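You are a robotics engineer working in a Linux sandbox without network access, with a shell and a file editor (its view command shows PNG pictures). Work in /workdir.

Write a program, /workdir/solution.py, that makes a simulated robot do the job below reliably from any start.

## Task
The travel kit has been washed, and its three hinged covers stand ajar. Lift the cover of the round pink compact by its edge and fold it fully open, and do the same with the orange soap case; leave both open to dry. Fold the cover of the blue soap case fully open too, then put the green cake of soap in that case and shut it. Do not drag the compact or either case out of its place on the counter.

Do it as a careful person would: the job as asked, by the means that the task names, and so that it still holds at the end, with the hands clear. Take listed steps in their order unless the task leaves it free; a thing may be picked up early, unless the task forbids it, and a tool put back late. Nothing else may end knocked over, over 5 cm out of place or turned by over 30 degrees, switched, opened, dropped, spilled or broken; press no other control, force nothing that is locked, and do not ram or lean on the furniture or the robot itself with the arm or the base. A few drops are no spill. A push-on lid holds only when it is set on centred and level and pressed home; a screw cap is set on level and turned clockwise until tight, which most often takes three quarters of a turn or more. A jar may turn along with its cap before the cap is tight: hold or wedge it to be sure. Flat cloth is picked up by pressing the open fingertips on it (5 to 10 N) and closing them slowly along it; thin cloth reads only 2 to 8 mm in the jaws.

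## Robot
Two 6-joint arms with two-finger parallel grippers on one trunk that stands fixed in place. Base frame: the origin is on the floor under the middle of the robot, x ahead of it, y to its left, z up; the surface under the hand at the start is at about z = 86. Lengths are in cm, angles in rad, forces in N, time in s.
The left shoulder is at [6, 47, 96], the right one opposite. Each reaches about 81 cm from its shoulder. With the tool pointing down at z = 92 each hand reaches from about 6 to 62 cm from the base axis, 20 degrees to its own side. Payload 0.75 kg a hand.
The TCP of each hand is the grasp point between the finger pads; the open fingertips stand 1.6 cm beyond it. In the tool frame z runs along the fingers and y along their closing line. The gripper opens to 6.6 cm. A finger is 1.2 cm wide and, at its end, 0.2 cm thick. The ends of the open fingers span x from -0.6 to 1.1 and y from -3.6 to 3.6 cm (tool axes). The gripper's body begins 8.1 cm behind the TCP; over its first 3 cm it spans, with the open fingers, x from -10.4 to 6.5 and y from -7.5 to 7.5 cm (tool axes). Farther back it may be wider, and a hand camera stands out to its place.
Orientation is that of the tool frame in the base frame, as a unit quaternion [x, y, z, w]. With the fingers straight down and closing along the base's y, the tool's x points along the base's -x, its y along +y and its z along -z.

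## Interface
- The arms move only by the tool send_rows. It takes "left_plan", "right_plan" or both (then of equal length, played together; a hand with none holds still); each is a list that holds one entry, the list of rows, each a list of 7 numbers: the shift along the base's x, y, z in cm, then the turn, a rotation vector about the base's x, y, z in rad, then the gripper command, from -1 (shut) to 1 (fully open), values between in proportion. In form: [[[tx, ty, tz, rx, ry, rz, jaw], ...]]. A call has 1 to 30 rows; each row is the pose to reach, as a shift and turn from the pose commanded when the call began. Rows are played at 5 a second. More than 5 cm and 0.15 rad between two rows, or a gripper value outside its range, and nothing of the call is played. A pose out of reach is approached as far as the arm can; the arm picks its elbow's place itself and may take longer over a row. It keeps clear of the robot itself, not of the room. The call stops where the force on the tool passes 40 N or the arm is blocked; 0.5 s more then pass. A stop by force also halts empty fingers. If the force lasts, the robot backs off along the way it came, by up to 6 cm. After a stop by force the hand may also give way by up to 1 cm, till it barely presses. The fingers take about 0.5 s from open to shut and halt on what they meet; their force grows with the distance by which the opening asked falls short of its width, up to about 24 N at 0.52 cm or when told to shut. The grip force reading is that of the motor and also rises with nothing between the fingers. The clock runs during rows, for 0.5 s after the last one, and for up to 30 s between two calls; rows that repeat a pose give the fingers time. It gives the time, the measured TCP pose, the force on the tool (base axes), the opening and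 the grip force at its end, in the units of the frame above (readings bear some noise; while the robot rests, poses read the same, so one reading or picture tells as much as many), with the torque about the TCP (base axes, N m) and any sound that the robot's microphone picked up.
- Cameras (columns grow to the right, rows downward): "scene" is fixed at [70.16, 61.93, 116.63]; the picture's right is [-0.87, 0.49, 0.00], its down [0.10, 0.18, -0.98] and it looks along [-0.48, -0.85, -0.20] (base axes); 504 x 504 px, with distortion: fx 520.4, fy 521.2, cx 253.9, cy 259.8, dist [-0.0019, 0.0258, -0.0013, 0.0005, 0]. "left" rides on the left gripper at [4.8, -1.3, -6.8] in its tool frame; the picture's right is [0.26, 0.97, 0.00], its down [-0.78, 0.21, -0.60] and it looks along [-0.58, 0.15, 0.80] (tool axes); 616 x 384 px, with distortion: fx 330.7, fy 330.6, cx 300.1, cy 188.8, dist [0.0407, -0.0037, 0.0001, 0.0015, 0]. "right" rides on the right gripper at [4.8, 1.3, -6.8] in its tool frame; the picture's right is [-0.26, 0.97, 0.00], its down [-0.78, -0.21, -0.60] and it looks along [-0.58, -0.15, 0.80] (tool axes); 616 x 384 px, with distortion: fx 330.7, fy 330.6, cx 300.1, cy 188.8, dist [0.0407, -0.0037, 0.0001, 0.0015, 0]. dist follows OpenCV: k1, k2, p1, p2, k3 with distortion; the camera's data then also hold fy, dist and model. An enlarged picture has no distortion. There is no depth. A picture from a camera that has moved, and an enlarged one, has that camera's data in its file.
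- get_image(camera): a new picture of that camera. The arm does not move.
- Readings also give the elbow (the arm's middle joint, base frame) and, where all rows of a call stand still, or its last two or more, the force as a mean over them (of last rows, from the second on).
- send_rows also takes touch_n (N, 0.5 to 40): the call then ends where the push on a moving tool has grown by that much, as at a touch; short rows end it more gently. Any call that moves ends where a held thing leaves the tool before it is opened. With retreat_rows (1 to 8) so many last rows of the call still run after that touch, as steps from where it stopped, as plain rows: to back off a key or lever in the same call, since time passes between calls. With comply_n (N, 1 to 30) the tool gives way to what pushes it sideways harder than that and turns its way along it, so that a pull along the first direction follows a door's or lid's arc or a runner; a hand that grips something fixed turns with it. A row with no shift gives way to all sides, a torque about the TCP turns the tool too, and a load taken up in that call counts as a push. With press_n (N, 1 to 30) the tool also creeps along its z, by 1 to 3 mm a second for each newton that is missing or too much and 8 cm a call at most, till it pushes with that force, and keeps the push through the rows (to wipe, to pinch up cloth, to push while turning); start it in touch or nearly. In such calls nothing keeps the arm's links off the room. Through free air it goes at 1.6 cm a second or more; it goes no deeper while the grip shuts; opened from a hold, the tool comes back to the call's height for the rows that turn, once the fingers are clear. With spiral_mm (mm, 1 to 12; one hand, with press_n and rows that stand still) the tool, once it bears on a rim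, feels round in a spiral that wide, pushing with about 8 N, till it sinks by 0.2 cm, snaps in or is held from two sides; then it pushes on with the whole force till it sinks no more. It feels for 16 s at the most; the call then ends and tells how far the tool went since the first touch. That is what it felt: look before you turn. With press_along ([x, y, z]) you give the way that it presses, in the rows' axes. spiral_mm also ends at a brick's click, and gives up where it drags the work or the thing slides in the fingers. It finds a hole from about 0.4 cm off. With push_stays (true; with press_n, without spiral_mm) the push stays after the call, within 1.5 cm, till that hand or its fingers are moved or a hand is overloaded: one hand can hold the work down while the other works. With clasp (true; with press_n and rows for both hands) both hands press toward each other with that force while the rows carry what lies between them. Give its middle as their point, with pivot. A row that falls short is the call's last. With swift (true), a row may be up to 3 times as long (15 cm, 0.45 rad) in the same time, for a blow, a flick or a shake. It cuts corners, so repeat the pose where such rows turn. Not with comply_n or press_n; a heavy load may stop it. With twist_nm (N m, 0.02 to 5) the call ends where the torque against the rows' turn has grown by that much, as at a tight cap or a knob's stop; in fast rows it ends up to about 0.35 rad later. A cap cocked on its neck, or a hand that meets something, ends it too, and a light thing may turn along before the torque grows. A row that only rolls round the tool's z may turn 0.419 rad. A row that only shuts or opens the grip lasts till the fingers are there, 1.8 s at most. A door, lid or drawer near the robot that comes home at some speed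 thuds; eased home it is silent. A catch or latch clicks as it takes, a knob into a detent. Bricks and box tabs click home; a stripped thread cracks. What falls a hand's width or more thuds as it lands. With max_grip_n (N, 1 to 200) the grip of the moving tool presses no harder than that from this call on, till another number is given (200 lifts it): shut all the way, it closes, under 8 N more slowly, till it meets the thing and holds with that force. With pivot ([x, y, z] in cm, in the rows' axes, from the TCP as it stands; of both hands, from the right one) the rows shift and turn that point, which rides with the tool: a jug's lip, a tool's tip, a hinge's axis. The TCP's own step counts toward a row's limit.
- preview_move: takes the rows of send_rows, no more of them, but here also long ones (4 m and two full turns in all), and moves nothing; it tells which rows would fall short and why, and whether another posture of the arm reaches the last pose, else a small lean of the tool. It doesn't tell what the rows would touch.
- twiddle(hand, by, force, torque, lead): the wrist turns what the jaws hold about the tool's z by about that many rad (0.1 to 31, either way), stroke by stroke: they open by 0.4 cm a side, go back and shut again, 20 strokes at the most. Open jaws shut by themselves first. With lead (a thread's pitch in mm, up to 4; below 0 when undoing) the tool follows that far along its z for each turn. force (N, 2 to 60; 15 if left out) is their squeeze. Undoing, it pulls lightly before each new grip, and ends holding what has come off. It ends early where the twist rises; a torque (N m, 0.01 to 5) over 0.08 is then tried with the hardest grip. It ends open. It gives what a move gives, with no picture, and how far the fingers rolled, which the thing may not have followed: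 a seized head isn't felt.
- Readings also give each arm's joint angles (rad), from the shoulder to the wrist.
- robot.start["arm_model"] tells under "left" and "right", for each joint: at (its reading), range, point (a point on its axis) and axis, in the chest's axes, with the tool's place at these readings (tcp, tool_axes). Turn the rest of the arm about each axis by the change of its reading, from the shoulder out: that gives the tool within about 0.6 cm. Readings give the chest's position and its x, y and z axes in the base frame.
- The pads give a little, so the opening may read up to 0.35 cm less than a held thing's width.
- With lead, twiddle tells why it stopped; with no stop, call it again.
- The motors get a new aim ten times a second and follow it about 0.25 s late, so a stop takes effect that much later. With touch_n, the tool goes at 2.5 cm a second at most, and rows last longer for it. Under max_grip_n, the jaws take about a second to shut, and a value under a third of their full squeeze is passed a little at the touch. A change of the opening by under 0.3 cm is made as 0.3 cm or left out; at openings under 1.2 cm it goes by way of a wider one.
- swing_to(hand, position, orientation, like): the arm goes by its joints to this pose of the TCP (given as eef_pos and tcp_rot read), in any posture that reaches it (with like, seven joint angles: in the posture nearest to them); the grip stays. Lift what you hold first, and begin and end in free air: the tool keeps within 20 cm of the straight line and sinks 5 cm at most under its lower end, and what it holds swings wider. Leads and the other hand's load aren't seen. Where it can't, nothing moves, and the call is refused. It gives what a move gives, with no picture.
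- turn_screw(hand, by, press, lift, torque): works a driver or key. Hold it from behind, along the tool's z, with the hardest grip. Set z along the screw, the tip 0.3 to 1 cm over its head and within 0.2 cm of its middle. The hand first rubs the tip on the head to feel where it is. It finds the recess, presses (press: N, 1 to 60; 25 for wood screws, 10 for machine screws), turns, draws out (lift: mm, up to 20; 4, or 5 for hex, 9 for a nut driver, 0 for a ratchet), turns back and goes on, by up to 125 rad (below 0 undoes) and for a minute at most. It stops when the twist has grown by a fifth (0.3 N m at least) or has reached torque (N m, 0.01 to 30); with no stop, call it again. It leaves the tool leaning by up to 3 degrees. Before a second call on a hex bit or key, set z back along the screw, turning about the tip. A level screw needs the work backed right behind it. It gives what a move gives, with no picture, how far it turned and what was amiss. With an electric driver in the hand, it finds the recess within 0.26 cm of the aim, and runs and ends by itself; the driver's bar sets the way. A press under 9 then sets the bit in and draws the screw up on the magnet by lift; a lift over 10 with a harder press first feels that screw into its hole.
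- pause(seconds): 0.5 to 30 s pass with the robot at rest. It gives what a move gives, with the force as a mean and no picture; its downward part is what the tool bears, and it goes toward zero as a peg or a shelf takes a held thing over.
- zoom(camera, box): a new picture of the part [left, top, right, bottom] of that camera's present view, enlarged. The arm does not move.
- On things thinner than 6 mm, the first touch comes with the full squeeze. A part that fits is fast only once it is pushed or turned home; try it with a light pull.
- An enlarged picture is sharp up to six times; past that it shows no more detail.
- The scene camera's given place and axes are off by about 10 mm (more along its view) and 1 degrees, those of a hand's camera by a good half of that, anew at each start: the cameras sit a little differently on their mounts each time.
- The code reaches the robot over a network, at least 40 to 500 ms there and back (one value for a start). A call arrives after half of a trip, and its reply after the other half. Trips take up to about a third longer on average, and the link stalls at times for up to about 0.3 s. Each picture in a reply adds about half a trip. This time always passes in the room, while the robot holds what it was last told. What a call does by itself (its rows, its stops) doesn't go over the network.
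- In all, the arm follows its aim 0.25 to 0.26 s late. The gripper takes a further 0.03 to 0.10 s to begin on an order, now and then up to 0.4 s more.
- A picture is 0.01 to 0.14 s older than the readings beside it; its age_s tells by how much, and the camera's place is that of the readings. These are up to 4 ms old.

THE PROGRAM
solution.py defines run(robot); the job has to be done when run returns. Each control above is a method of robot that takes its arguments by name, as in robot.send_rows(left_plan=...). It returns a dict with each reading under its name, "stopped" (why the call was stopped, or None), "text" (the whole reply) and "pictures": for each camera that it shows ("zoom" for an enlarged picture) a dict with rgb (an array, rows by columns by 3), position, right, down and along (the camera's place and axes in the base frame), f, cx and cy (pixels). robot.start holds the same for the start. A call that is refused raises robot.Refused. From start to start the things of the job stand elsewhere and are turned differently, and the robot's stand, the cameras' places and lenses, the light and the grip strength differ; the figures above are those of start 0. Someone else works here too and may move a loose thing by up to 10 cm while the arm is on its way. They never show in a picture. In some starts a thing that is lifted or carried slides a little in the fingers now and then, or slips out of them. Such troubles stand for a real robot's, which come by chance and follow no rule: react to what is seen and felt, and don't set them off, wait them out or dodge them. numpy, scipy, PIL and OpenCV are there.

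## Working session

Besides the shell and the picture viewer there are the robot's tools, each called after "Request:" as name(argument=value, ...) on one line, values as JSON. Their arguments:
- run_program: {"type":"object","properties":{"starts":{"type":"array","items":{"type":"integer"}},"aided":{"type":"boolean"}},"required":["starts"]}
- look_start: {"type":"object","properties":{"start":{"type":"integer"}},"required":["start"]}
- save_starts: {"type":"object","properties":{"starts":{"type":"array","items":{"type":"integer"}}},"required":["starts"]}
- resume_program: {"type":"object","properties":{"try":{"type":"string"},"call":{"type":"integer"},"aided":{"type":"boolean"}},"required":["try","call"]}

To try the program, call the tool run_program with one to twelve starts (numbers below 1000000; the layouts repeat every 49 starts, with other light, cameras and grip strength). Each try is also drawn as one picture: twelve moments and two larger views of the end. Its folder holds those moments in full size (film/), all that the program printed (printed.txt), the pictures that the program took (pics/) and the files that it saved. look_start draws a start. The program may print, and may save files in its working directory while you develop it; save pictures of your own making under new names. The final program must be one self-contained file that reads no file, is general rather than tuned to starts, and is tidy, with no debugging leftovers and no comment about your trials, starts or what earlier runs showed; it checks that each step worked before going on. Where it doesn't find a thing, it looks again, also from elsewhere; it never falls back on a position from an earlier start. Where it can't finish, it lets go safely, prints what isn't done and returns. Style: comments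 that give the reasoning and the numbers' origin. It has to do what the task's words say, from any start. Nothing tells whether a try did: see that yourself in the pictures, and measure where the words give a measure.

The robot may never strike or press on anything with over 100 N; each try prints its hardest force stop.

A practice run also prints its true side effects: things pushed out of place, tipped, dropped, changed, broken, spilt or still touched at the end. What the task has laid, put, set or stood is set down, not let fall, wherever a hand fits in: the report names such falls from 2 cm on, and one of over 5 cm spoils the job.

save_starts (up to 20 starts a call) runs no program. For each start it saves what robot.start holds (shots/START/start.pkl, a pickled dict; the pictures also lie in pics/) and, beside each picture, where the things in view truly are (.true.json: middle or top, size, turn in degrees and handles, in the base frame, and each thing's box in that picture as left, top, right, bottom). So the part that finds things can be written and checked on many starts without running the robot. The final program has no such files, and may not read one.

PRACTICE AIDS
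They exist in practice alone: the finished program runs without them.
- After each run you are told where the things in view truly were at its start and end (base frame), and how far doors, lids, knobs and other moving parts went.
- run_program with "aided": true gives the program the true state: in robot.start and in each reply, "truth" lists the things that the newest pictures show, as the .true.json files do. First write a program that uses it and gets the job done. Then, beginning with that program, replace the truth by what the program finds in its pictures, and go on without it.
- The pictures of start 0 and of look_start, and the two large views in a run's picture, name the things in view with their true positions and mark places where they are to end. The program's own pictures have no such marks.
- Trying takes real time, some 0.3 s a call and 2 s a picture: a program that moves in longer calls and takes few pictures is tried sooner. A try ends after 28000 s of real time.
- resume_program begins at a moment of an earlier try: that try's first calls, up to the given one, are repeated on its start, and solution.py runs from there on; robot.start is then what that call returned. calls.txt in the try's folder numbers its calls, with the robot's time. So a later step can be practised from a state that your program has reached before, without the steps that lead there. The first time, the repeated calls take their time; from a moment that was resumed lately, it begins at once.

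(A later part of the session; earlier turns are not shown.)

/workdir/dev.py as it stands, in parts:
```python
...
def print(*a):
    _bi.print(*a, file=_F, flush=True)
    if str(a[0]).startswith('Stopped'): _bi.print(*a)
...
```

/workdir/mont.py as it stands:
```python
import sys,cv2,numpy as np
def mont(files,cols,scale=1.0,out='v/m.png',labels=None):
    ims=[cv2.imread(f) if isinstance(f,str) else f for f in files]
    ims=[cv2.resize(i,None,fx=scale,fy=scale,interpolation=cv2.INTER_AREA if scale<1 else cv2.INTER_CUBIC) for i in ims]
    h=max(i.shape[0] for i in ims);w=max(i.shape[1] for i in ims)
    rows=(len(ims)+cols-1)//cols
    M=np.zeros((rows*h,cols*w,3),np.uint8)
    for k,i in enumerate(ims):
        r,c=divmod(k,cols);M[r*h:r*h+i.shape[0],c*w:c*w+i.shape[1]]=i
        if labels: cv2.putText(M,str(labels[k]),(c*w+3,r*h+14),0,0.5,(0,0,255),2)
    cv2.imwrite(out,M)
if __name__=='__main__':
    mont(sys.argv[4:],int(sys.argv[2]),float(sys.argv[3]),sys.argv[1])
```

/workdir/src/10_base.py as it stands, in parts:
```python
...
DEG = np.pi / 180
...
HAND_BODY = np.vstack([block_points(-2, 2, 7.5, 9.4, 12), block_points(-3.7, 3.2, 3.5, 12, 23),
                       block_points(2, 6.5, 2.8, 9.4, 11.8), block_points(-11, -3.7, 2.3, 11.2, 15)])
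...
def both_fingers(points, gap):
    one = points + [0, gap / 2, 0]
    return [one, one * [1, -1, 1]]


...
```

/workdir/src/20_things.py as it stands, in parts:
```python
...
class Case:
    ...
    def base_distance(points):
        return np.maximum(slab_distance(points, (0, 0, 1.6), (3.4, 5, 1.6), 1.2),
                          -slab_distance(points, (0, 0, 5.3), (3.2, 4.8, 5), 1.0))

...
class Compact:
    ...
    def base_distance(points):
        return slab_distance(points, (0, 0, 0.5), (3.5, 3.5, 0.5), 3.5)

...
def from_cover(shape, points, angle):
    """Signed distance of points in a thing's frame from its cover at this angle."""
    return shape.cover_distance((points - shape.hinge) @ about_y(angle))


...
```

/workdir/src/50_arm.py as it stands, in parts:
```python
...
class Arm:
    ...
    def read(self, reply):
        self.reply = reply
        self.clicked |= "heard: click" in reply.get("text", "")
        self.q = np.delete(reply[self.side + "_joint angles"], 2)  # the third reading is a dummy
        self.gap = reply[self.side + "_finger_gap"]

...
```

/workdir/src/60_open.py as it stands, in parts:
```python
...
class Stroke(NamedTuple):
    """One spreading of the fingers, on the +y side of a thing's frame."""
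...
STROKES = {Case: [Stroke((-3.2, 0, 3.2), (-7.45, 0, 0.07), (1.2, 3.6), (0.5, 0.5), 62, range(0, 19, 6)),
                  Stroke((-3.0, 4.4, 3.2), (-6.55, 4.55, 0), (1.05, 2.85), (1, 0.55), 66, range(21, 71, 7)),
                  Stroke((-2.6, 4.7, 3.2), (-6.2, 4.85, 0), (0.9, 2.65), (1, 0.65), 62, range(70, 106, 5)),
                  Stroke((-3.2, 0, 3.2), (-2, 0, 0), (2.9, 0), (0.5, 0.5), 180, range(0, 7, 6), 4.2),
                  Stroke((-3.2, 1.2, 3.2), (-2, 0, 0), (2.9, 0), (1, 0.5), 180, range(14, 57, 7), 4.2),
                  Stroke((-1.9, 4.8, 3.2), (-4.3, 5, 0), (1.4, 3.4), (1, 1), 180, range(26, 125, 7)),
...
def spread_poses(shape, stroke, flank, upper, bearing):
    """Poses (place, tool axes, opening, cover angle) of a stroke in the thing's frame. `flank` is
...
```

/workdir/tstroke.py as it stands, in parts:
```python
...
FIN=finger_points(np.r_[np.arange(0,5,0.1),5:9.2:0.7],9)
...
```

```bash
cd /workdir && sed -n 112,160p runs/022_start2/dev.log | cut -c1-220
```

```text
#143 e[2 1 6] gap 5.5/5.6 F[16 -6 -1] g0 61.2 15.2 87.7 147 1 130 |
#144 e[2 1 7] gap 6.0/6.0 F[20 -8  0] g0 60.8 14.8 87.7 149 2 130 |
#145 e[-1 -2  1] gap 5.6/5.6 F[-3  2 -8] g0 60.6 14.8 87.6 150 0 130 |
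#147 e[1 0 1] gap 0.0/0.0 F[ 18 -10  -2] g26 60.6 14.8 87.6 150 0 130 |
#148 e[1 0 1] gap 0.0/0.0 F[18 -7 -2] g26 60.6 14.8 87.6 150 0 130 |
 #150 view 20 blue case q 0.84 seen 0.80 est [ 60.19  14.86 150.22 129.42] chg [-1.   -0.11  0.15] true [60.6, 14.8, 87.6, 150.0, 0, 130.0]
plan soap left cost 0.30 direct
#151 e[ 1 -2  3] gap 6.6/6.6 F[ 2 -1 -6] g0 35.9 13 87.3 31 0 0 | 60.6 14.8 87.6 150 0 130 |
 #152 view 21 blue case q 0.81 seen 0.89 est [ 60.21  14.86 150.42 129.76] chg [ 0.02 -0.    0.01] true [60.6, 14.8, 87.6, 150.0, 0, 130.0]
#153 e[-1 -1 -1] gap 6.6/6.6 F[-4 21 -5] g0 35.9 13 87.3 31 0 0 | 60.6 14.8 87.6 150 0 130 |
 #154 view 22 soap q 0.72 seen 1.00 est [35.58 12.92 31.15  0.  ] chg [-0.06 -0.08 -0.08] true [35.9, 13.0, 87.3, 31.0, 0, 0]
#155 e[-1  0  0] gap 6.6/6.6 F[  7 -20  -2] g0 35.9 13 87.3 31 0 0 | 60.6 14.8 87.6 150 0 130 |
 #156 entry 23 q 0.62 seen 0.76 [ 0.04  0.05 -0.06] true [35.9, 13.0, 87.3, 31.0, 0, 0]
#157 e[-1  0 -1] gap 6.6/6.6 F[ 1 -5  5] g0 35.9 13 87.3 31 0 0 | 60.6 14.8 87.6 150 0 130 |
#158 e[-1 -1 -1] gap 6.6/6.6 F[ 1 -5  6] g0 35.9 13 87.3 31 0 0 | 60.6 14.8 87.6 150 0 130 |
#160 e[-1  0 -2] gap 5.1/0.0 F[ -1   2 -10] g13 35.8 13 91.6 31 1 0 | 60.6 14.8 87.6 150 0 130 |
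#162 e[-1  0 -2] gap 5.1/0.0 F[-22  13  -5] g13 60.3 14.8 91.4 -30 1 0 | 60.6 14.8 87.6 150 0 130 |
 #163 in hand 24 q 0.59 seen 0.84 [-0.29  0.08 -0.08] [-0.61 -4.84  0.58]
#164 e[-1  1 -4] gap 5.1/0.0 F[ 3 -2  5] g13 60.3 14.8 89.8 -30 1 0 | 60.6 14.8 87.6 150 0 130 |
#165 e[-1  0  0] gap 5.1/0.0 F[ -4   3 -10] g13 60.3 14.7 90.2 -30 1 0 | 60.6 14.8 87.6 150 0 130 |
#166 e[ 0  1 -1] gap 5.1/0.0 F[-4  1  6] g13 60.4 14.9 89 -30 1 0 | 60.6 14.8 87.6 150 0 130 |
#168 e[ 0  0 -4] gap 5.1/5.5 F[ -4   1 -11] g0 60.4 14.8 90.2 -30 3 0 | 60.6 14.7 88.8 150 0 130 |
#170 e[-1 -1 -1] gap 5.2/6.6 F[ 21 -12  -2] g0 58.3 15.9 94.4 -30 2 0 | 58.4 15.8 93.1 150 0 130 |
#171 e[ 0  0 -2] gap 5.2/6.6 F[ 17 -11  -1] g0 51.7 18.6 95.6 -30 2 0 | 51.9 18.5 94.2 150 0 130 |
 #172 view 25 blue case LOST est [ 60.25  14.85 150.37 129.74] chg  true [51.9, 18.5, 94.2, 150.0, 0, 130.0]
#173 e[0 0 0] gap 5.2/6.6 F[ -1   2 -12] g0 41.8 21.1 108.8 -32 33 0 | 41.4 21.3 107.6 149 24 130 |
  #175 ['heard: thud', 'thud']
#175 e[0 0 0] gap 6.6/6.6 F[ 2 -1  8] g0 41.3 17.9 87.7 -16 0 0 | 41.8 17.3 87.6 156 0 124.7 |
#177 e[0 0 4] gap 6.6/6.6 F[ -5   1 -10] g0 41.3 17.9 87.7 -16 0 0 | 41.8 17.3 87.6 156 0 124.7 |
#179 e[-1  2  1] gap 6.6/6.6 F[10 -1  7] g0 41.3 17.9 87.7 -16 0 0 | 41.8 17.3 87.6 156 0 124.7 |
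#181 e[0 0 0] gap 6.6/6.6 F[-12 -18  -7] g0 41.3 17.9 87.7 -16 0 0 | 41.8 17.3 87.6 156 0 124.7 |
 #174 view 26 blue case LOST est [ 41.36  17.3  155.74 125.01] chg  true [41.8, 17.3, 87.6, 156.0, 0, 124.7]
 #176 view 27 blue case LOST est [ 41.36  17.3  155.74 125.01] chg  true [41.8, 17.3, 87.6, 156.0, 0, 124.7]
 #178 view 28 blue case LOST est [ 41.36  17.3  155.74 125.01] chg  true [41.8, 17.3, 87.6, 156.0, 0, 124.7]
 #182 view 29 blue case q 0.89 seen 0.73 est [ 41.34  17.3  155.76 124.99] chg [-0.03  0.02  0.13] true [41.8, 17.3, 87.6, 156.0, 0, 124.7]
soap in case 0.00 0.000
#183 e[-1  0  1] gap 6.6/6.6 F[17 22  8] g0 41.3 17.9 87.7 -16 0 0 | 41.8 17.3 87.6 156 0 124.7 |
#186 e[1 0 0] gap 6.6/6.6 F[13  2  8] g0 41.3 17.9 87.7 -16 0 0 | 41.8 17.3 87.6 156 0 124.7 |
#187 e[1 1 0] gap 6.6/6.6 F[-10   8  -6] g0 41.3 17.9 87.7 -16 0 0 | 41.8 17.3 87.6 156 0 124.7 |
#189 e[-1  0  0] gap 6.6/6.6 F[ 1 -1  6] g0 41.3 17.9 87.7 -16 0 0 | 41.8 17.3 87.6 156 0 124.7 |
#191 e[-1 -1  3] gap 6.6/6.6 F[ -5   1 -10] g0 41.3 17.9 87.7 -16 0 0 | 41.8 17.3 87.6 156 0 124.7 |
#193 e[0 0 1] gap 6.6/6.6 F[  9 -10  10] g0 41.3 17.9 87.7 -16 0 0 | 41.8 17.3 87.6 156 0 124.7 |
#195 e[0 1 1] gap 6.6/6.6 F[ -7  14 -10] g0 41.3 17.9 87.7 -16 0 0 | 41.8 17.3 87.6 156 0 124.7 |
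#197 e[-1  0 -1] gap 6.6/6.6 F[ -6  18 -10] g0 41.3 17.9 87.7 -16 0 0 | 41.8 17.3 87.6 156 0 124.7 |
#200 e[0 0 0] gap 6.6/6.6 F[11 -2  9] g0 41.3 17.9 87.7 -16 0 0 | 41.8 17.3 87.6 156 0 124.7 |
#201 e[ 0 -1  1] gap 6.6/6.6 F[ -8 -10 -14] g0 41.3 17.9 87.7 -16 0 0 | 41.8 17.3 87.6 156 0 124.7 |
#203 e[-1  0  1] gap 6.6/6.6 F[ -8 -13  -9] g0 41.3 17.9 87.7 -16 0 0 | 41.8 17.3 87.6 156 0 124.7 |
#205 e[0 1 1] gap 6.6/6.6 F[ -7 -18  -9] g0 41.3 17.9 87.7 -16 0 0 | 41.8 17.3 87.6 156 0 124.7 |
Stopped: the soap is nowhere to be seen. Not done: putting the soap in, shutting the blue case.
```

```bash
cd /workdir && python3 mont.py v/m.png 3 0.8 runs/022_start4/pics/0{07,10,12}_left.png runs/022_start4/pics/0{17,20,22}_right.png
```

```text
(no output)
```

View /workdir/v/m.png

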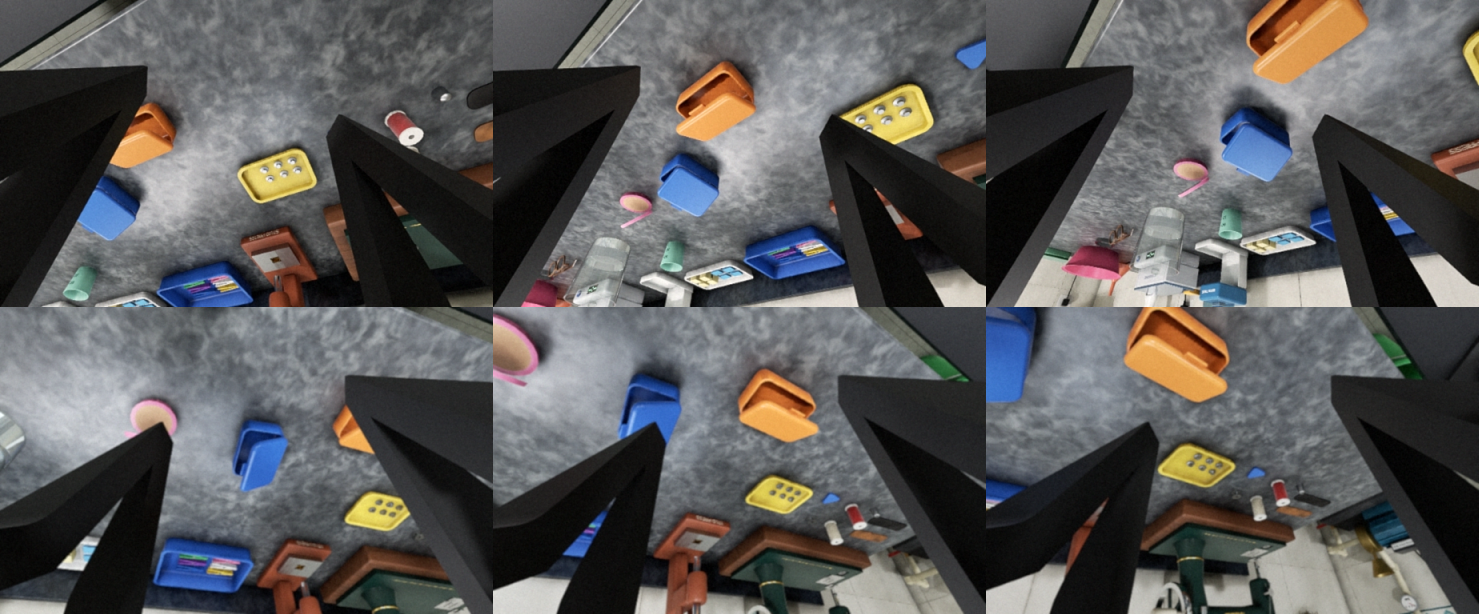

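```bash
cd /workdir && grep -n -A14 "in hand" runs/022_start1/dev.log | cut -c1-200; sed -n 160,172p runs/022_start2/calls.txt | cut -c1-300; python3 mont.py v/m.png 2 1 runs/022_start2/ov23_entry.jpg runs/022_start2/ov24_hand.jpg runs/022_start2/ov25_blue.jpg runs/022_start1/ov*_hand.jpg
```

```text
142: #178 in hand 28 q 0.47 seen 0.83 [-0.38  0.26  0.44] [-0.13 -4.73 -1.01]
143-#179 e[-1  1  1] gap 5.1/0.0 F[20 16 -3] g12 56 2.9 90.4 55 1 0 | 56.6 3.1 87.6 -125 0 130 |
144-#180 e[ 0 -1  1] gap 5.1/0.0 F[5 4 6] g12 56 2.7 89.3 55 0 0 | 56.6 3.2 87.6 -125 0 130 |
145-#182 e[ 0 -1  3] gap 5.5/5.5 F[ 6  5 -6] g0 55.9 2.6 87.7 55 0 0 | 56.3 3.2 87.6 -125 0 129.8 |
146-#184 e[ 0  0 -1] gap 6.6/6.6 F[19 15 -2] g0 55.9 2.6 87.7 55 0 0 | 56.3 3.2 87.6 -125 0 129.8 |
147-#185 e[-2  1  0] gap 6.6/6.6 F[14 12 -5] g0 55.9 2.6 87.7 55 0 0 | 56.3 3.2 87.6 -125 0 129.8 |
148- #186 view 29 blue case q 0.83 seen 0.80 est [ 55.85   2.83 234.37 130.71] chg [-0.29  0.11  0.06] true [56.3, 3.2, 87.6, -125.0, 0, 129.8]
149-soap in case 0.34 0.000
150-plan blue case right [102.    57.   160.     6.6    0.     0.96   0.77   0.03   2.25   0.02   0.77]
151-#188 e[1 0 0] gap 6.6/6.6 F[-18  -9  -1] g0 56.3 3.2 87.6 -125 0 129.8 |
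152- #189 view 30 blue case q 0.92 seen 0.69 est [ 55.95   2.82 234.83 130.72] chg [0.27 0.08 0.27] true [56.3, 3.2, 87.6, -125.0, 0, 129.8]
153-#190 e[ 2  0 -2] gap 6.6/6.6 F[-19 -10   0] g0 56.3 3.2 87.6 -125 0 129.8 |
154- #191 entry 31 q 0.91 seen 0.70 [ 0.04 -0.03  0.1 ] true [56.3, 3.2, 87.6, -125.0, 0, 129.8]
155-#192 e[ 1 -1 -2] gap 6.6/6.6 F[-22 -12   1] g0 56.3 3.2 87.6 -125 0 129.8 |
156-#194 e[ 1 -2  3] gap 6.6/6.6 F[23 15 -3] g0 56.3 3.2 87.6 -125 0 58.5 |
160 268.3 s send_rows
161 272.6 s send_rows
162 274.5 s send_rows
163 274.8 s get_image
164 276.6 s send_rows
165 277.7 s send_rows
166 279.4 s send_rows
167 285.5 s send_rows
168 286.8 s send_rows
169 292.9 s send_rows
170 295.0 s send_rows
171 296.7 s send_rows
172 296.9 s get_image
```

View /workdir/v/m.png

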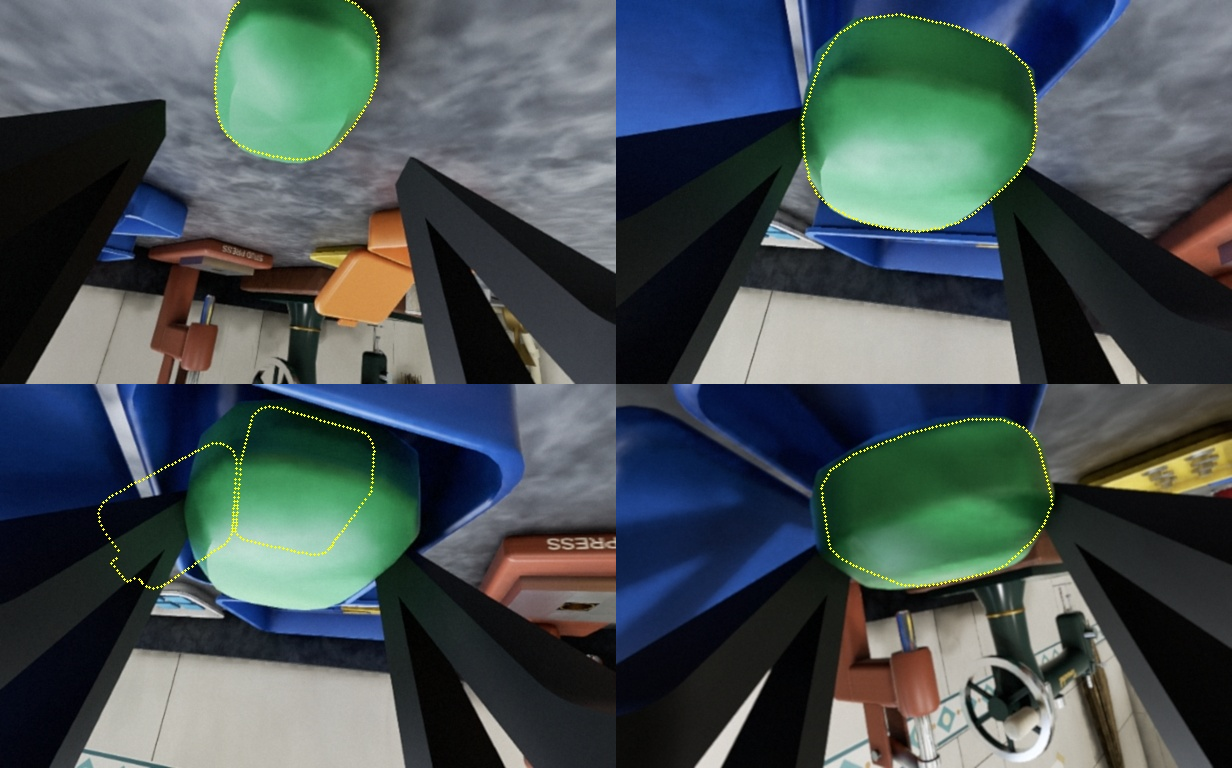

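```bash
cd /workdir && sed -n 1,30p runs/022_start3/dev.log | cut -c1-200; for s in 1 2; do echo; grep -m1 -A16 "entry" runs/022_start$s/dev.log | cut -c1-140; done; python3 mont.py v/m.png 2 1 runs/022_start3/ov06_pink.jpg runs/022_start3/ov07_entry.jpg runs/022_start2/ov06_pink.jpg runs/022_start2/ov07_entry.jpg
```

```text
plan pink compact right [ 0.   -1.   -1.   56.    1.65  0.25  2.92  0.02  0.25]
#20 e[ 1  0 -2] gap 6.6/6.6 F[1 2 7] g0 45 -16.3 86.5 -90 0 50 |
 #21 view 6 pink compact q 0.82 seen 1.00 est [ 44.26 -16.11 -89.65  50.82] chg [-0.01  0.27  0.02] true [45.0, -16.3, 86.5, -90.0, 0, 50.0]
#23 e[-1  0  0] gap 0.0/0.0 F[15  6 -2] g21 45 -16.3 86.5 -90 0 50 |
 #24 entry 7 q 0.76 seen 0.85 [ 0.23  0.27 -0.1 ] true [45.0, -16.3, 86.5, -90.0, 0, 50.0]
#25 e[ 1 -2  0] gap 0.0/0.0 F[-10  -6   3] g21 45 -16.3 86.5 -90 0 50 |
#26 e[0 0 1] gap 0.0/0.0 F[-11  -7   3] g22 45 -16.2 86.5 -90 0 50 |
#27 e[0 0 2] gap 0.0/0.0 F[-2 -4 10] g22 45.1 -16.2 86.5 -90 0 49.9 |
#28 e[0 0 3] gap 1.3/1.3 F[14  7 -2] g0 46.4 -14.9 86.5 -87 0 49.5 |
#29 e[1 0 3] gap 1.7/1.7 F[11  3 -1] g0 46.4 -14.9 86.5 -87 0 49.5 |
#30 e[0 0 3] gap 2.1/2.1 F[12  3 -2] g0 46.4 -14.9 86.5 -87 0 49.5 |
#31 e[0 0 4] gap 2.5/2.5 F[10  4 -2] g0 46.4 -14.9 86.5 -87 0 49.5 |
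#32 e[1 0 4] gap 2.9/2.8 F[-13  -6   7] g0 46.4 -14.9 86.5 -87 0 49.5 |
#33 e[2 0 4] gap 3.2/3.2 F[-13  -7   6] g0 46.4 -14.9 86.5 -87 0 49.5 |
#34 e[2 0 4] gap 3.6/3.6 F[-14  -6   8] g0 46.4 -14.9 86.5 -87 0 49.5 |
#35 e[1 0 4] gap 4.0/4.0 F[-14  -7   7] g0 46.4 -14.9 86.5 -87 0 49.5 |
#36 e[2 0 4] gap 4.3/4.4 F[-14  -6   6] g0 46.4 -14.9 86.5 -87 0 49.5 |
#37 e[1 0 5] gap 4.8/4.8 F[-14  -6   6] g0 46.4 -14.9 86.5 -87 0 49.5 |
#38 e[ 1 -1  4] gap 5.2/5.1 F[-12  -6   6] g0 46.5 -14.9 86.5 -85 0 49.5 |
#39 e[ 1 -1  4] gap 5.6/5.5 F[-15  -5   5] g0 46.7 -14.9 86.5 -82 0 49.5 |
#40 e[ 0 -1  4] gap 5.9/5.9 F[-16  -9   6] g1 46.7 -14.8 86.5 -81 0 49.5 |
#41 e[ 1 -1 -1] gap 5.5/5.5 F[ -2   0 -10] g0 46.7 -14.8 86.5 -81 0 49.5 |
#43 e[ 0  0 -1] gap 0.0/0.0 F[15  7 -6] g22 46.7 -14.8 86.5 -81 0 49.5 |
#44 e[0 2 6] gap 0.0/0.0 F[10  3 -2] g22 46.7 -14.8 86.5 -81 0 49.5 |
 #46 view 8 pink compact LOST est [ 44.26 -16.11 -89.65 124.92] chg  true [46.7, -14.8, 86.5, -81.0, 0, 49.5]
#48 e[ 0 -2  2] gap 6.6/6.6 F[ 0 -1 -9] g0 46.7 -14.8 86.5 -81 0 49.5 |
#50 e[ 0 -1 -1] gap 6.6/6.6 F[2 3 7] g0 46.7 -14.8 86.5 -81 0 49.5 |
#52 e[0 0 0] gap 6.6/6.6 F[-6 -8 -4] g0 46.7 -14.8 86.5 -81 0 49.5 |
 #49 view 9 pink compact q 0.58 seen 1.00 est [ 46.23 -14.39 -81.19  49.66] chg [ 0.12 -0.02  0.03] true [46.7, -14.8, 86.5, -81.0, 0, 49.5]
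 #51 view 10 pink compact q 0.59 seen 1.00 est [ 46.21 -14.38 -81.62  49.1 ] chg [-0.1   0.03 -0.04] true [46.7, -14.8, 86.5, -81.0, 0, 49.5]

 #34 entry 11 q 0.79 seen 0.73 [0.22 0.01 0.07] true [52.5, -15.0, 86.5, -90.0, 0, 50.0]
#35 e[1 0 1] gap 0.0/0.0 F[-15  -6   2] g25 52.5 -15 86.5 -90 0 50 |
#36 e[ 0 -1  2] gap 0.0/0.0 F[-8 -3  3] g25 52.5 -15 86.5 -90 0 50 |
#37 e[3 1 9] gap 0.0/0.0 F[ 4 -1 13] g25 52.6 -14.9 86.5 -90 0 50 |
#38 e[ 2  2 10] gap 1.3/1.3 F[14  3  2] g0 52.3 -14.8 86.5 -87 0 57.6 |
#39 e[ 1  2 10] gap 1.7/1.7 F[13  4  1] g0 52.2 -14.9 86.5 -87 0 57.6 |
#40 e[0 2 9] gap 2.0/2.1 F[12  4  1] g0 52.2 -14.9 86.5 -88 0 57.6 |
#41 e[ 0  1 10] gap 2.4/2.5 F[13  3  1] g0 52.1 -14.9 86.5 -87 0 59.5 |
#42 e[2 2 9] gap 2.8/2.8 F[-15  -6   9] g0 52.3 -14.9 86.5 -87 0 63.7 |
#43 e[1 2 9] gap 3.1/3.2 F[-13  -2   7] g0 52.3 -14.9 86.5 -87 0 68.1 |
#44 e[2 0 9] gap 3.5/3.6 F[-14  -2   6] g0 52.2 -14.9 86.5 -87 0 74 |
#45 e[ 1  1 10] gap 3.9/4.0 F[-15  -5   8] g0 52.2 -14.9 86.5 -87 0 79.7 |
#46 e[2 1 9] gap 4.4/4.4 F[-16  -5   8] g0 52.2 -14.9 86.5 -87 0 87.7 |
#47 e[ 2  2 10] gap 4.8/4.8 F[-17  -4   8] g0 52.2 -14.9 86.5 -87 0 94.5 |
#48 e[ 1  1 10] gap 5.1/5.1 F[-16  -5   9] g0 52.2 -14.9 86.5 -87 0 102.9 |
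#49 e[ 2  1 10] gap 5.5/5.5 F[-14  -4   7] g0 52.2 -14.9 86.5 -87 0 115 |
#50 e[ 2  1 10] gap 5.8/5.9 F[-16  -6   8] g0 52.3 -14.8 86.5 -88 1 125 |

 #26 entry 7 q 0.79 seen 0.80 [ 0.04 -0.06  0.05] true [49.7, 0.0, 86.5, -90.0, 0, 50.0]
#27 e[0 0 0] gap 0.0/0.0 F[-16  14   1] g26 49.7 0 86.5 -90 0 50 |
#28 e[0 0 1] gap 0.0/0.0 F[-18  15   2] g26 49.7 0 86.5 -90 0 50 |
#29 e[ 2 -2  8] gap 0.0/0.0 F[11 -8 12] g26 49.8 -0.2 86.5 -90 0 49.9 |
#30 e[ 0 -2  9] gap 1.3/1.3 F[ 15 -12  -1] g0 49.4 -0.3 86.5 -94 0 57.6 |
#31 e[ 1 -2  9] gap 1.6/1.7 F[ 16 -11  -2] g0 49.5 -0.3 86.5 -94 0 57.6 |
#32 e[ 1 -2  9] gap 2.0/2.1 F[ 16 -12  -2] g0 49.4 -0.2 86.5 -93 0 57.6 |
#33 e[ 0 -2 10] gap 2.4/2.5 F[12 -9 -2] g0 49.4 -0.2 86.5 -94 0 60.1 |
#34 e[ 2 -3 10] gap 2.8/2.8 F[-15  11   7] g0 49.4 -0.3 86.5 -94 0 65.9 |
#35 e[ 1 -2  9] gap 3.1/3.2 F[-14  10   5] g0 49.4 -0.3 86.5 -94 0 69.6 |
#36 e[ 1 -2 10] gap 3.6/3.6 F[-16  10   8] g0 49.4 -0.3 86.5 -94 0 74.9 |
#37 e[ 1 -2  9] gap 4.0/4.0 F[-16  12   6] g0 49.4 -0.3 86.5 -94 0 81.7 |
#38 e[ 1 -1  9] gap 4.4/4.4 F[-15  12   6] g0 49.4 -0.3 86.5 -95 0 87.7 |
#39 e[ 2 -1  9] gap 4.7/4.8 F[-15  10   6] g0 49.4 -0.3 86.5 -95 0 96.4 |
#40 e[ 1 -2 10] gap 5.1/5.2 F[-17  12   5] g0 49.4 -0.3 86.5 -95 0 106.3 |
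#41 e[ 0 -3  9] gap 5.5/5.6 F[-18  12   6] g0 49.5 -0.3 86.5 -95 0 113.9 |
#42 e[ 1 -2 10] gap 5.8/5.9 F[-19  12   5] g0 49.6 -0.3 86.5 -95 1 125 |
```

View /workdir/v/m.png

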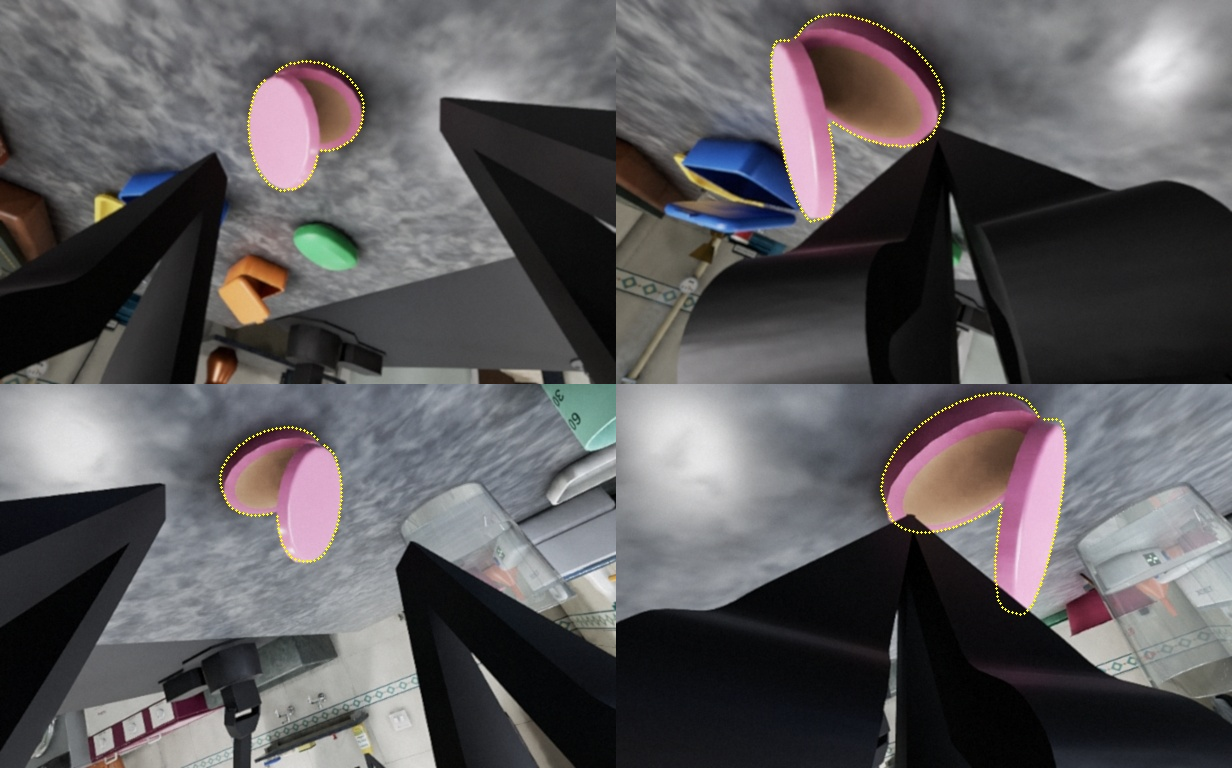

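```bash
cd /workdir && for s in 1 2 3; do grep "entry\|^plan" runs/022_start$s/dev.log | cut -c1-110 | sed 's/true.*//' | paste - - | sed 's/  */ /g' | cut -c1-170; done; cat tstroke.py; cat tplan.py; cat tsoap.py
```

```text
plan pink compact right [ 0. -1. -1. 50. 1.21 0.29 3.2 0.1 0.58]	plan pink compact right [ 0. -1. -1. 56. 1.27 0.27 2.96 0.04 0.35]
 #34 entry 11 q 0.79 seen 0.73 [0.22 0.01 0.07] 	plan orange case left [ 0. -1. 1. 6. 1.78 0.08 3.14 0.02 0.3 ]
 #64 entry 14 q 0.59 seen 0.44 [-0.05 0.32 -0.02] 	plan orange case left [ 3. -1. 1. 6. 1.54 0.13 3.6 0.02 0.05]
 #87 entry 17 q 0.72 seen 0.34 [ 0.01 -0.04 0.04] 	plan blue case left [ 1. -1. 1. 42. 1.04 0.26 2.84 0.02 0.46]
 #113 entry 20 q 0.88 seen 0.28 [ 0.02 -0.05 -0.07] 	plan blue case right [ 5. -1. -1. 68. 0.86 0.38 4.21 0.02 0.52]
 #140 entry 23 q 0.81 seen 0.58 [ 0.07 0.15 -0.08] 	plan soap right cost 0.71 direct
 #170 entry 27 q 0.54 seen 1.00 [ 0.13 0.04 -0.09] 	plan blue case right [102. 57. 160. 6.6 0. 0.96 0.77 0.03 2.25 0.02 0.77]
 #191 entry 31 q 0.91 seen 0.70 [ 0.04 -0.03 0.1 ] 	plan blue case right [ 54. 66. 200. 0. 0. 0.98 0.93 0.05 2.83 0.04 0.19]
 #205 entry 34 q 0.33 seen 0.07 [-0.09 0.05 -0.03] 	
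plan pink compact left [ 0. 1. 1. 62. 0.99 0.31 2.59 0.02 0.36]	 #26 entry 7 q 0.79 seen 0.80 [ 0.04 -0.06 0.05] 
plan orange case left [ 0. -1. 1. 6. 2.28 0.1 3.14 0.02 0.13]	 #54 entry 10 q 0.81 seen 0.49 [-0.07 0.45 0.02] 
plan orange case left [ 3. -1. 1. 6. 2.02 0.17 3.47 0.02 0.05]	 #77 entry 13 q 0.77 seen 0.39 [-0.05 0.14 0.07] 
plan blue case left [ 1. -1. -1. 49. 1.07 0.16 2.78 0.02 0.36]	 #105 entry 16 q 0.84 seen 0.46 [ 0.02 -0.02 0.1 ] 
plan blue case left [ 5. -1. -1. 54. 1.18 0.12 2.96 0.03 0.35]	 #130 entry 19 q 0.83 seen 0.60 [-0.03 0.02 0.07] 
plan soap left cost 0.30 direct	 #156 entry 23 q 0.62 seen 0.76 [ 0.04 0.05 -0.06] 
plan pink compact right [ 0. -1. -1. 56. 1.65 0.25 2.92 0.02 0.25]	 #24 entry 7 q 0.76 seen 0.85 [ 0.23 0.27 -0.1 ] 
plan pink compact right [ 0. -1. -1. 56. 1.44 0.24 2.76 0.02 0.36]	 #59 entry 13 q 0.77 seen 0.84 [ 0.13 0.2 -0.01] 
plan pink compact right [ 0. 1. -1. 38. 0.93 0.26 2.89 0.02 0.78]	plan pink compact right [ 0. 1. -1. 38. 0.92 0.26 2.87 0.02 0.67]
plan pink compact right [ 0. 1. -1. 38. 0.94 0.26 2.86 0.02 0.46]	 #109 entry 27 q 0.49 seen 0.76 [ 0.23 -0.25 -0.14] 
import pickle,sys,time,glob
exec(''.join(open(f).read() for f in sorted(glob.glob('src/*.py'))))
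np.set_printoptions(precision=2,suppress=True,linewidth=200)
FIN=finger_points(np.r_[np.arange(0,5,0.1),5:9.2:0.7],9)
for shape in STROKES:
  for k,st in enumerate(STROKES[shape]):
      if len(sys.argv)>1 and shape.__name__[1]+str(k) not in sys.argv: continue
      for b in (st.bearings[0],st.bearings[len(st.bearings)//2],st.bearings[-1]):
        P=spread_poses(shape,st,1,1,b*DEG);f=lambda p,t,o,i:both_fingers(FIN,o)[i]@t.T+p
        print(shape.__name__[1]+str(k),b,' '.join('[a%.0f g%.1f el%.0f az%.0f]'%(a/DEG,o,np.arcsin(-t[2,2])/DEG,np.arctan2(-t[1,2],t[0,2])/DEG) for p,t,o,a in (P[0],P[1],P[-1])),
         'low %.1f'%min((HAND_BODY@t.T+p)[:,2].min() for p,t,o,a in P),'slit %.2f'%from_cover(shape,f(*P[0][:3],0),(50 if shape is Compact else 29.8 if st.until<100 else 62)*DEG).min(),
         'A-base %.2f B-base %.2f'%tuple(min(shape.base_distance(f(p,t,o,i)).min() for p,t,o,a in P) for i in(1,0)),'tipz %.1f'%min(f(p,t,o,1)[:,2].min() for p,t,o,a in P),'body %.1f'%min(from_cover(shape,HAND_BODY@t.T+p,a).min() for p,t,o,a in P))
import pickle,sys,time,glob
exec(''.join(open(f).read() for f in sorted(glob.glob('src/*.py'))))
np.set_printoptions(precision=2,suppress=True,linewidth=200)
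L=pickle.load(open('layouts.pkl','rb'))
class R: start=pickle.load(open('shots/0/start.pkl','rb'))
for s in [int(a) for a in sys.argv[1:]]:
    J=Job(R);W=J.world;o=L[s];line='%2d'%s
    for k,a in(('compact',50),('orange',29.8),('blue',29.8),('soap',0)): W.reset(getattr(W,k),[*o[k][:2],(o[k][2]+90)*DEG,a*DEG])
    for th in W.things[:3]:
        while th.pose[3]<th.shape.full_open:
            try: arm,lk,st,info=plan_opening(W,J.arms,th)
            except GiveUp as e:
                line+=' | %s FAIL at %.0f %s'%(th.name[4],th.pose[3]/DEG,str(e)[-3:])
                th.pose[3]=66*DEG if th.pose[3]<0.6 else th.shape.full_open;continue
            line+=' | %s%d%+d%+d b%d'%(arm.side[0],*info[:4])+(' r%.1f'%info[5])*int(info[5]<2)+(' s%.2f'%info[4])*int(info[4]<0.25)+(' e%.2f'%info[6])*int(info[6]<0.7)+(' j%.1f'%info[7])*int(info[7]>0.5)+(' x%.1f'%info[8])*int(info[8]>0.15);th.pose[3]=min(st[-1][3],th.shape.full_open)
    print(line,flush=True)
import pickle,sys,time,glob
exec(''.join(open(f).read() for f in sorted(glob.glob('src/*.py'))))
np.set_printoptions(precision=2,suppress=True,linewidth=200)
L=pickle.load(open('layouts.pkl','rb'))
class R: start=pickle.load(open('shots/0/start.pkl','rb'))
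def pr(t): return 'p%.0f r%.0f'%(np.arcsin(-t[2,0]/np.hypot(t[2,0],t[2,2]))/DEG,np.arcsin(abs(t[2,1]))/DEG)
for s in [int(a) for a in sys.argv[1:]]:
    J=Job(R);W=J.world;o=L[s];t=time.time();line='%d'%s
    for k,a in(('compact',125),('orange',130),('blue',130),('soap',0)): W.reset(getattr(W,k),[*o[k][:2],(o[k][2]+90)*DEG,a*DEG])
    try:
      for _ in range(3):
        c,lk=plan_soap(W,J.arms);g=tips_at(GRIP_HEIGHT,c.take);soap=(Soap.base-g[0])@g[1];p,T=release_pose(c.target,soap,c.leave);z=(soap@T.T+p)[:,2]
        line+=' | %s c%.1f %s > %s h%.1f'%(c.arm.side[0],c.cost,pr(c.take),pr(c.leave),(z.min()+z.max())/2-86)
        if c.target is W.blue: break
        line+=' via %.0f %.0f'%tuple(c.target.pose[:2]);W.reset(W.soap,c.target.pose)
    except GiveUp as e: line+=' FAIL'
    print(line,'%.0fs'%(time.time()-t),flush=True)
```

```bash
cd /workdir && cat > tc.py <<'E'
import sys
exec(open('tstroke.py').read().split('for shape in STROKES')[0])
shape=Compact
for held,lifted,backs in [((-1.2,2.5,1.0),(-4.0,3.45,0),(0,2.4)),((-1.0,2.0,1.0),(-4.0,3.45,0),(0,2.8)),((-1.0,2.0,1.0),(-4.0,3.45,0),(0,3.2)),((-0.9,1.7,1.0),(-3.9,3.45,0),(0,3.2)),((-1.0,2.0,1.0),(-3.7,3.45,0),(0,2.8))]:
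    st=Stroke(held,lifted,backs,(1,1),180,range(32,100,6),overshoot=0);print(held,lifted,backs)
    for b in (32,62,98):
        P=spread_poses(shape,st,1,1,b*DEG);f=lambda p,t,o,i:both_fingers(FIN,o)[i]@t.T+p
        low=f(*P[0][:3],1);low=low[low[:,2].argmin()]
        print('  ',b,' '.join('[a%.0f g%.1f el%.0f az%.0f]'%(a/DEG,o,np.arcsin(-t[2,2])/DEG,np.arctan2(-t[1,2],t[0,2])/DEG) for p,t,o,a in (P[0],P[1],P[-1])),
         'low %.1f'%min((HAND_BODY@t.T+p)[:,2].min() for p,t,o,a in P),'slit %.2f'%from_cover(shape,f(*P[0][:3],0),50*DEG).min(),
         'B-base %.2f'%min(shape.base_distance(f(p,t,o,1)).min() for p,t,o,a in P),'lowpt',low,'body %.1f'%min(from_cover(shape,HAND_BODY@t.T+p,a).min() for p,t,o,a in P))
E
python3 tc.py
```

```text
(-1.2, 2.5, 1.0) (-4.0, 3.45, 0) (0, 2.4)
   32 [a50 g0.0 el63 az81] [a54 g1.3 el58 az57] [a124 g5.7 el60 az69] low 5.5 slit -0.02 B-base -0.00 lowpt [-1.2  2.5  1. ] body 5.0
   62 [a37 g0.0 el52 az88] [a47 g1.3 el46 az73] [a124 g5.9 el46 az81] low 3.4 slit 0.44 B-base -0.00 lowpt [-1.2  2.5  1. ] body 6.1
   98 [a34 g0.0 el40 az100] [a46 g1.3 el32 az90] [a125 g6.0 el36 az86] low 0.5 slit 0.49 B-base 0.00 lowpt [-1.2  2.5  1. ] body 6.6
(-1.0, 2.0, 1.0) (-4.0, 3.45, 0) (0, 2.8)
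   32 [a50 g0.0 el58 az76] [a59 g1.3 el56 az58] [a125 g5.3 el59 az72] low 5.5 slit -0.12 B-base -0.00 lowpt [-1.  2.  1.] body 5.0
   62 [a40 g0.0 el49 az82] [a52 g1.3 el45 az71] [a124 g5.5 el45 az82] low 3.2 slit 0.33 B-base -0.00 lowpt [-1.  2.  1.] body 5.8
   98 [a39 g0.0 el36 az94] [a52 g1.3 el30 az87] [a125 g5.5 el36 az86] low 0.2 slit 0.40 B-base -0.00 lowpt [-1.  2.  1.] body 6.2
(-1.0, 2.0, 1.0) (-4.0, 3.45, 0) (0, 3.2)
   32 [a55 g0.0 el61 az81] [a64 g1.3 el59 az66] [a122 g4.9 el60 az79] low 6.2 slit -0.28 B-base -0.00 lowpt [-1.  2.  1.] body 4.6
   62 [a47 g0.0 el51 az87] [a59 g1.3 el47 az77] [a124 g5.1 el46 az87] low 3.9 slit 0.04 B-base -0.00 lowpt [-1.  2.  1.] body 5.3
   98 [a47 g0.0 el39 az98] [a59 g1.3 el34 az91] [a125 g5.2 el37 az90] low 1.0 slit 0.10 B-base -0.00 lowpt [-1.  2.  1.] body 5.8
(-0.9, 1.7, 1.0) (-3.9, 3.45, 0) (0, 3.2)
   32 [a55 g0.0 el57 az79] [a65 g1.3 el57 az65] [a124 g4.8 el58 az78] low 5.6 slit -0.30 B-base 0.00 lowpt [-0.9  1.7  1. ] body 4.6
   62 [a46 g0.0 el48 az84] [a59 g1.3 el45 az75] [a125 g5.0 el45 az85] low 3.6 slit 0.04 B-base 0.00 lowpt [-0.9  1.7  1. ] body 5.3
   98 [a46 g0.0 el36 az94] [a59 g1.3 el32 az87] [a125 g5.0 el37 az88] low 0.7 slit 0.14 B-base -0.00 lowpt [-0.9  1.7  1. ] body 5.8
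(-1.0, 2.0, 1.0) (-3.7, 3.45, 0) (0, 2.8)
   32 [a56 g0.0 el58 az85] [a65 g1.3 el58 az66] [a125 g5.0 el59 az76] low 5.7 slit -0.29 B-base -0.00 lowpt [-1.  2.  1.] body 4.7
   62 [a46 g0.0 el49 az89] [a57 g1.3 el46 az76] [a124 g5.2 el45 az84] low 3.8 slit 0.10 B-base -0.00 lowpt [-1.  2.  1.] body 5.5
   98 [a40 g0.0 el38 az96] [a54 g1.3 el33 az88] [a125 g5.3 el37 az87] low 0.9 slit 0.30 B-base -0.00 lowpt [-1.  2.  1.] body 6.1
```

```bash
cd /workdir && grep "view" runs/022_start3/dev.log | cut -c1-150; ls runs/022_start3/ov*; python3 - <<'E'
import cv2,numpy as np,glob
fs=sorted(glob.glob('runs/022_start3/ov*_pink.jpg'))[1:17]
out=[]
for f in fs:
    im=cv2.imread(f);m=(im[...,0]<90)&(im[...,1]>200)&(im[...,2]>200)
    y,x=np.nonzero(m);c=(int(np.median(x)),int(np.median(y))) if len(x) else (300,190)
    im=cv2.copyMakeBorder(im,100,100,100,100,0);cr=cv2.resize(im[c[1]+25:c[1]+175,c[0]+25:c[0]+175],(300,300),interpolation=cv2.INTER_CUBIC);cv2.putText(cr,f[-11:-9],(5,20),0,0.7,(255,255,255),2);out.append(cr)
out+=[out[0]*0]*(15-len(out))
cv2.imwrite('v/m.png',np.vstack([np.hstack(out[i:i+5]) for i in (0,5,10)]))
E
```

```text
 #21 view 6 pink compact q 0.82 seen 1.00 est [ 44.26 -16.11 -89.65  50.82] chg [-0.01  0.27  0.02] true [45.0, -16.3, 86.5, -90.0, 0, 50.0]
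 #46 view 8 pink compact LOST est [ 44.26 -16.11 -89.65 124.92] chg  true [46.7, -14.8, 86.5, -81.0, 0, 49.5]
 #49 view 9 pink compact q 0.58 seen 1.00 est [ 46.23 -14.39 -81.19  49.66] chg [ 0.12 -0.02  0.03] true [46.7, -14.8, 86.5, -81.0, 0, 49.5]
 #51 view 10 pink compact q 0.59 seen 1.00 est [ 46.21 -14.38 -81.62  49.1 ] chg [-0.1   0.03 -0.04] true [46.7, -14.8, 86.5, -81.0, 0, 49.5]
 #53 view 11 pink compact LOST est [ 46.21 -14.38 -81.62  49.1 ] chg  true [46.7, -14.8, 86.5, -81.0, 0, 49.5]
 #56 view 12 pink compact q 0.67 seen 1.00 est [ 46.28 -14.47 -80.54  49.45] chg [-0.15 -0.32 -0.01] true [46.7, -14.8, 86.5, -81.0, 0, 49.5]
 #81 view 14 pink compact LOST est [ 46.28 -14.47 -80.54 124.92] chg  true [49.1, -13.9, 86.5, -47.0, 0, 49.7]
 #84 view 15 pink compact LOST est [ 48.63 -13.54 -46.57  49.36] chg  true [49.1, -13.9, 86.5, -47.0, 0, 49.7]
 #86 view 16 pink compact q 0.66 seen 1.00 est [ 48.63 -13.54 -46.67  49.43] chg [ 0.01  0.01 -0.01] true [49.1, -13.9, 86.5, -47.0, 0, 49.7]
 #88 view 17 pink compact LOST est [ 48.63 -13.54 -46.67  49.43] chg  true [49.1, -13.9, 86.5, -47.0, 0, 49.7]
 #90 view 18 pink compact LOST est [ 48.63 -13.54 -46.67  49.43] chg  true [49.1, -13.9, 86.5, -47.0, 0, 49.7]
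 #92 view 19 pink compact LOST est [ 48.53 -13.43 -47.25  50.05] chg  true [49.1, -13.9, 86.5, -47.0, 0, 49.7]
 #94 view 20 pink compact q 0.74 seen 1.00 est [ 48.53 -13.44 -46.95  50.18] chg [ 0.   -0.    0.01] true [49.1, -13.9, 86.5, -47.0, 0, 49.7]
 #96 view 21 pink compact LOST est [ 48.53 -13.44 -46.95  50.18] chg  true [49.1, -13.9, 86.5, -47.0, 0, 49.7]
 #98 view 22 pink compact LOST est [ 48.53 -13.44 -46.95  50.18] chg  true [49.1, -13.9, 86.5, -47.0, 0, 49.7]
 #100 view 23 pink compact LOST est [ 48.47 -13.55 -46.79  50.99] chg  true [49.1, -13.9, 86.5, -47.0, 0, 49.7]
 #102 view 24 pink compact q 0.78 seen 1.00 est [ 48.39 -13.61 -46.74  52.64] chg [-0.09 -0.07 -0.01] true [49.1, -13.9, 86.5, -47.0, 0, 49.7]
 #104 view 25 pink compact LOST est [ 48.39 -13.61 -46.74  52.64] chg  true [49.1, -13.9, 86.5, -47.0, 0, 49.7]
 #106 view 26 pink compact q 0.56 seen 1.00 est [ 48.69 -13.48 -46.55  51.63] chg [ 0.31 -0.34  0.29] true [49.1, -13.9, 86.5, -47.0, 0, 49.7]
 #133 view 28 pink compact LOST est [ 48.69 -13.48 -46.55 124.49] chg  true [49.2, -14.1, 86.5, -51.0, 0, 117.6]
 #135 view 29 pink compact q 0.79 seen 1.00 est [ 55.29  -8.96 119.54  16.15] chg [0.02 0.01 0.01] true [49.2, -14.1, 86.5, -51.0, 0, 117.6]
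 #137 view 30 pink compact LOST est [ 55.29  -8.96 119.54  16.15] chg  true [49.2, -14.1, 86.5, -51.0, 0, 117.6]
 #139 view 31 pink compact LOST est [ 55.29  -8.96 119.54  16.15] chg  true [49.2, -14.1, 86.5, -51.0, 0, 117.6]
runs/022_start3/ov06_pink.jpg
runs/022_start3/ov07_entry.jpg
runs/022_start3/ov08_pink.jpg
runs/022_start3/ov09_pink.jpg
runs/022_start3/ov10_pink.jpg
runs/022_start3/ov11_pink.jpg
runs/022_start3/ov12_pink.jpg
runs/022_start3/ov13_entry.jpg
runs/022_start3/ov14_pink.jpg
runs/022_start3/ov15_pink.jpg
runs/022_start3/ov16_pink.jpg
runs/022_start3/ov17_pink.jpg
runs/022_start3/ov18_pink.jpg
runs/022_start3/ov19_pink.jpg
runs/022_start3/ov20_pink.jpg
runs/022_start3/ov21_pink.jpg
runs/022_start3/ov22_pink.jpg
runs/022_start3/ov23_pink.jpg
runs/022_start3/ov24_pink.jpg
runs/022_start3/ov25_pink.jpg
runs/022_start3/ov26_pink.jpg
runs/022_start3/ov27_entry.jpg
runs/022_start3/ov28_pink.jpg
runs/022_start3/ov29_pink.jpg
runs/022_start3/ov30_pink.jpg
runs/022_start3/ov31_pink.jpg
```

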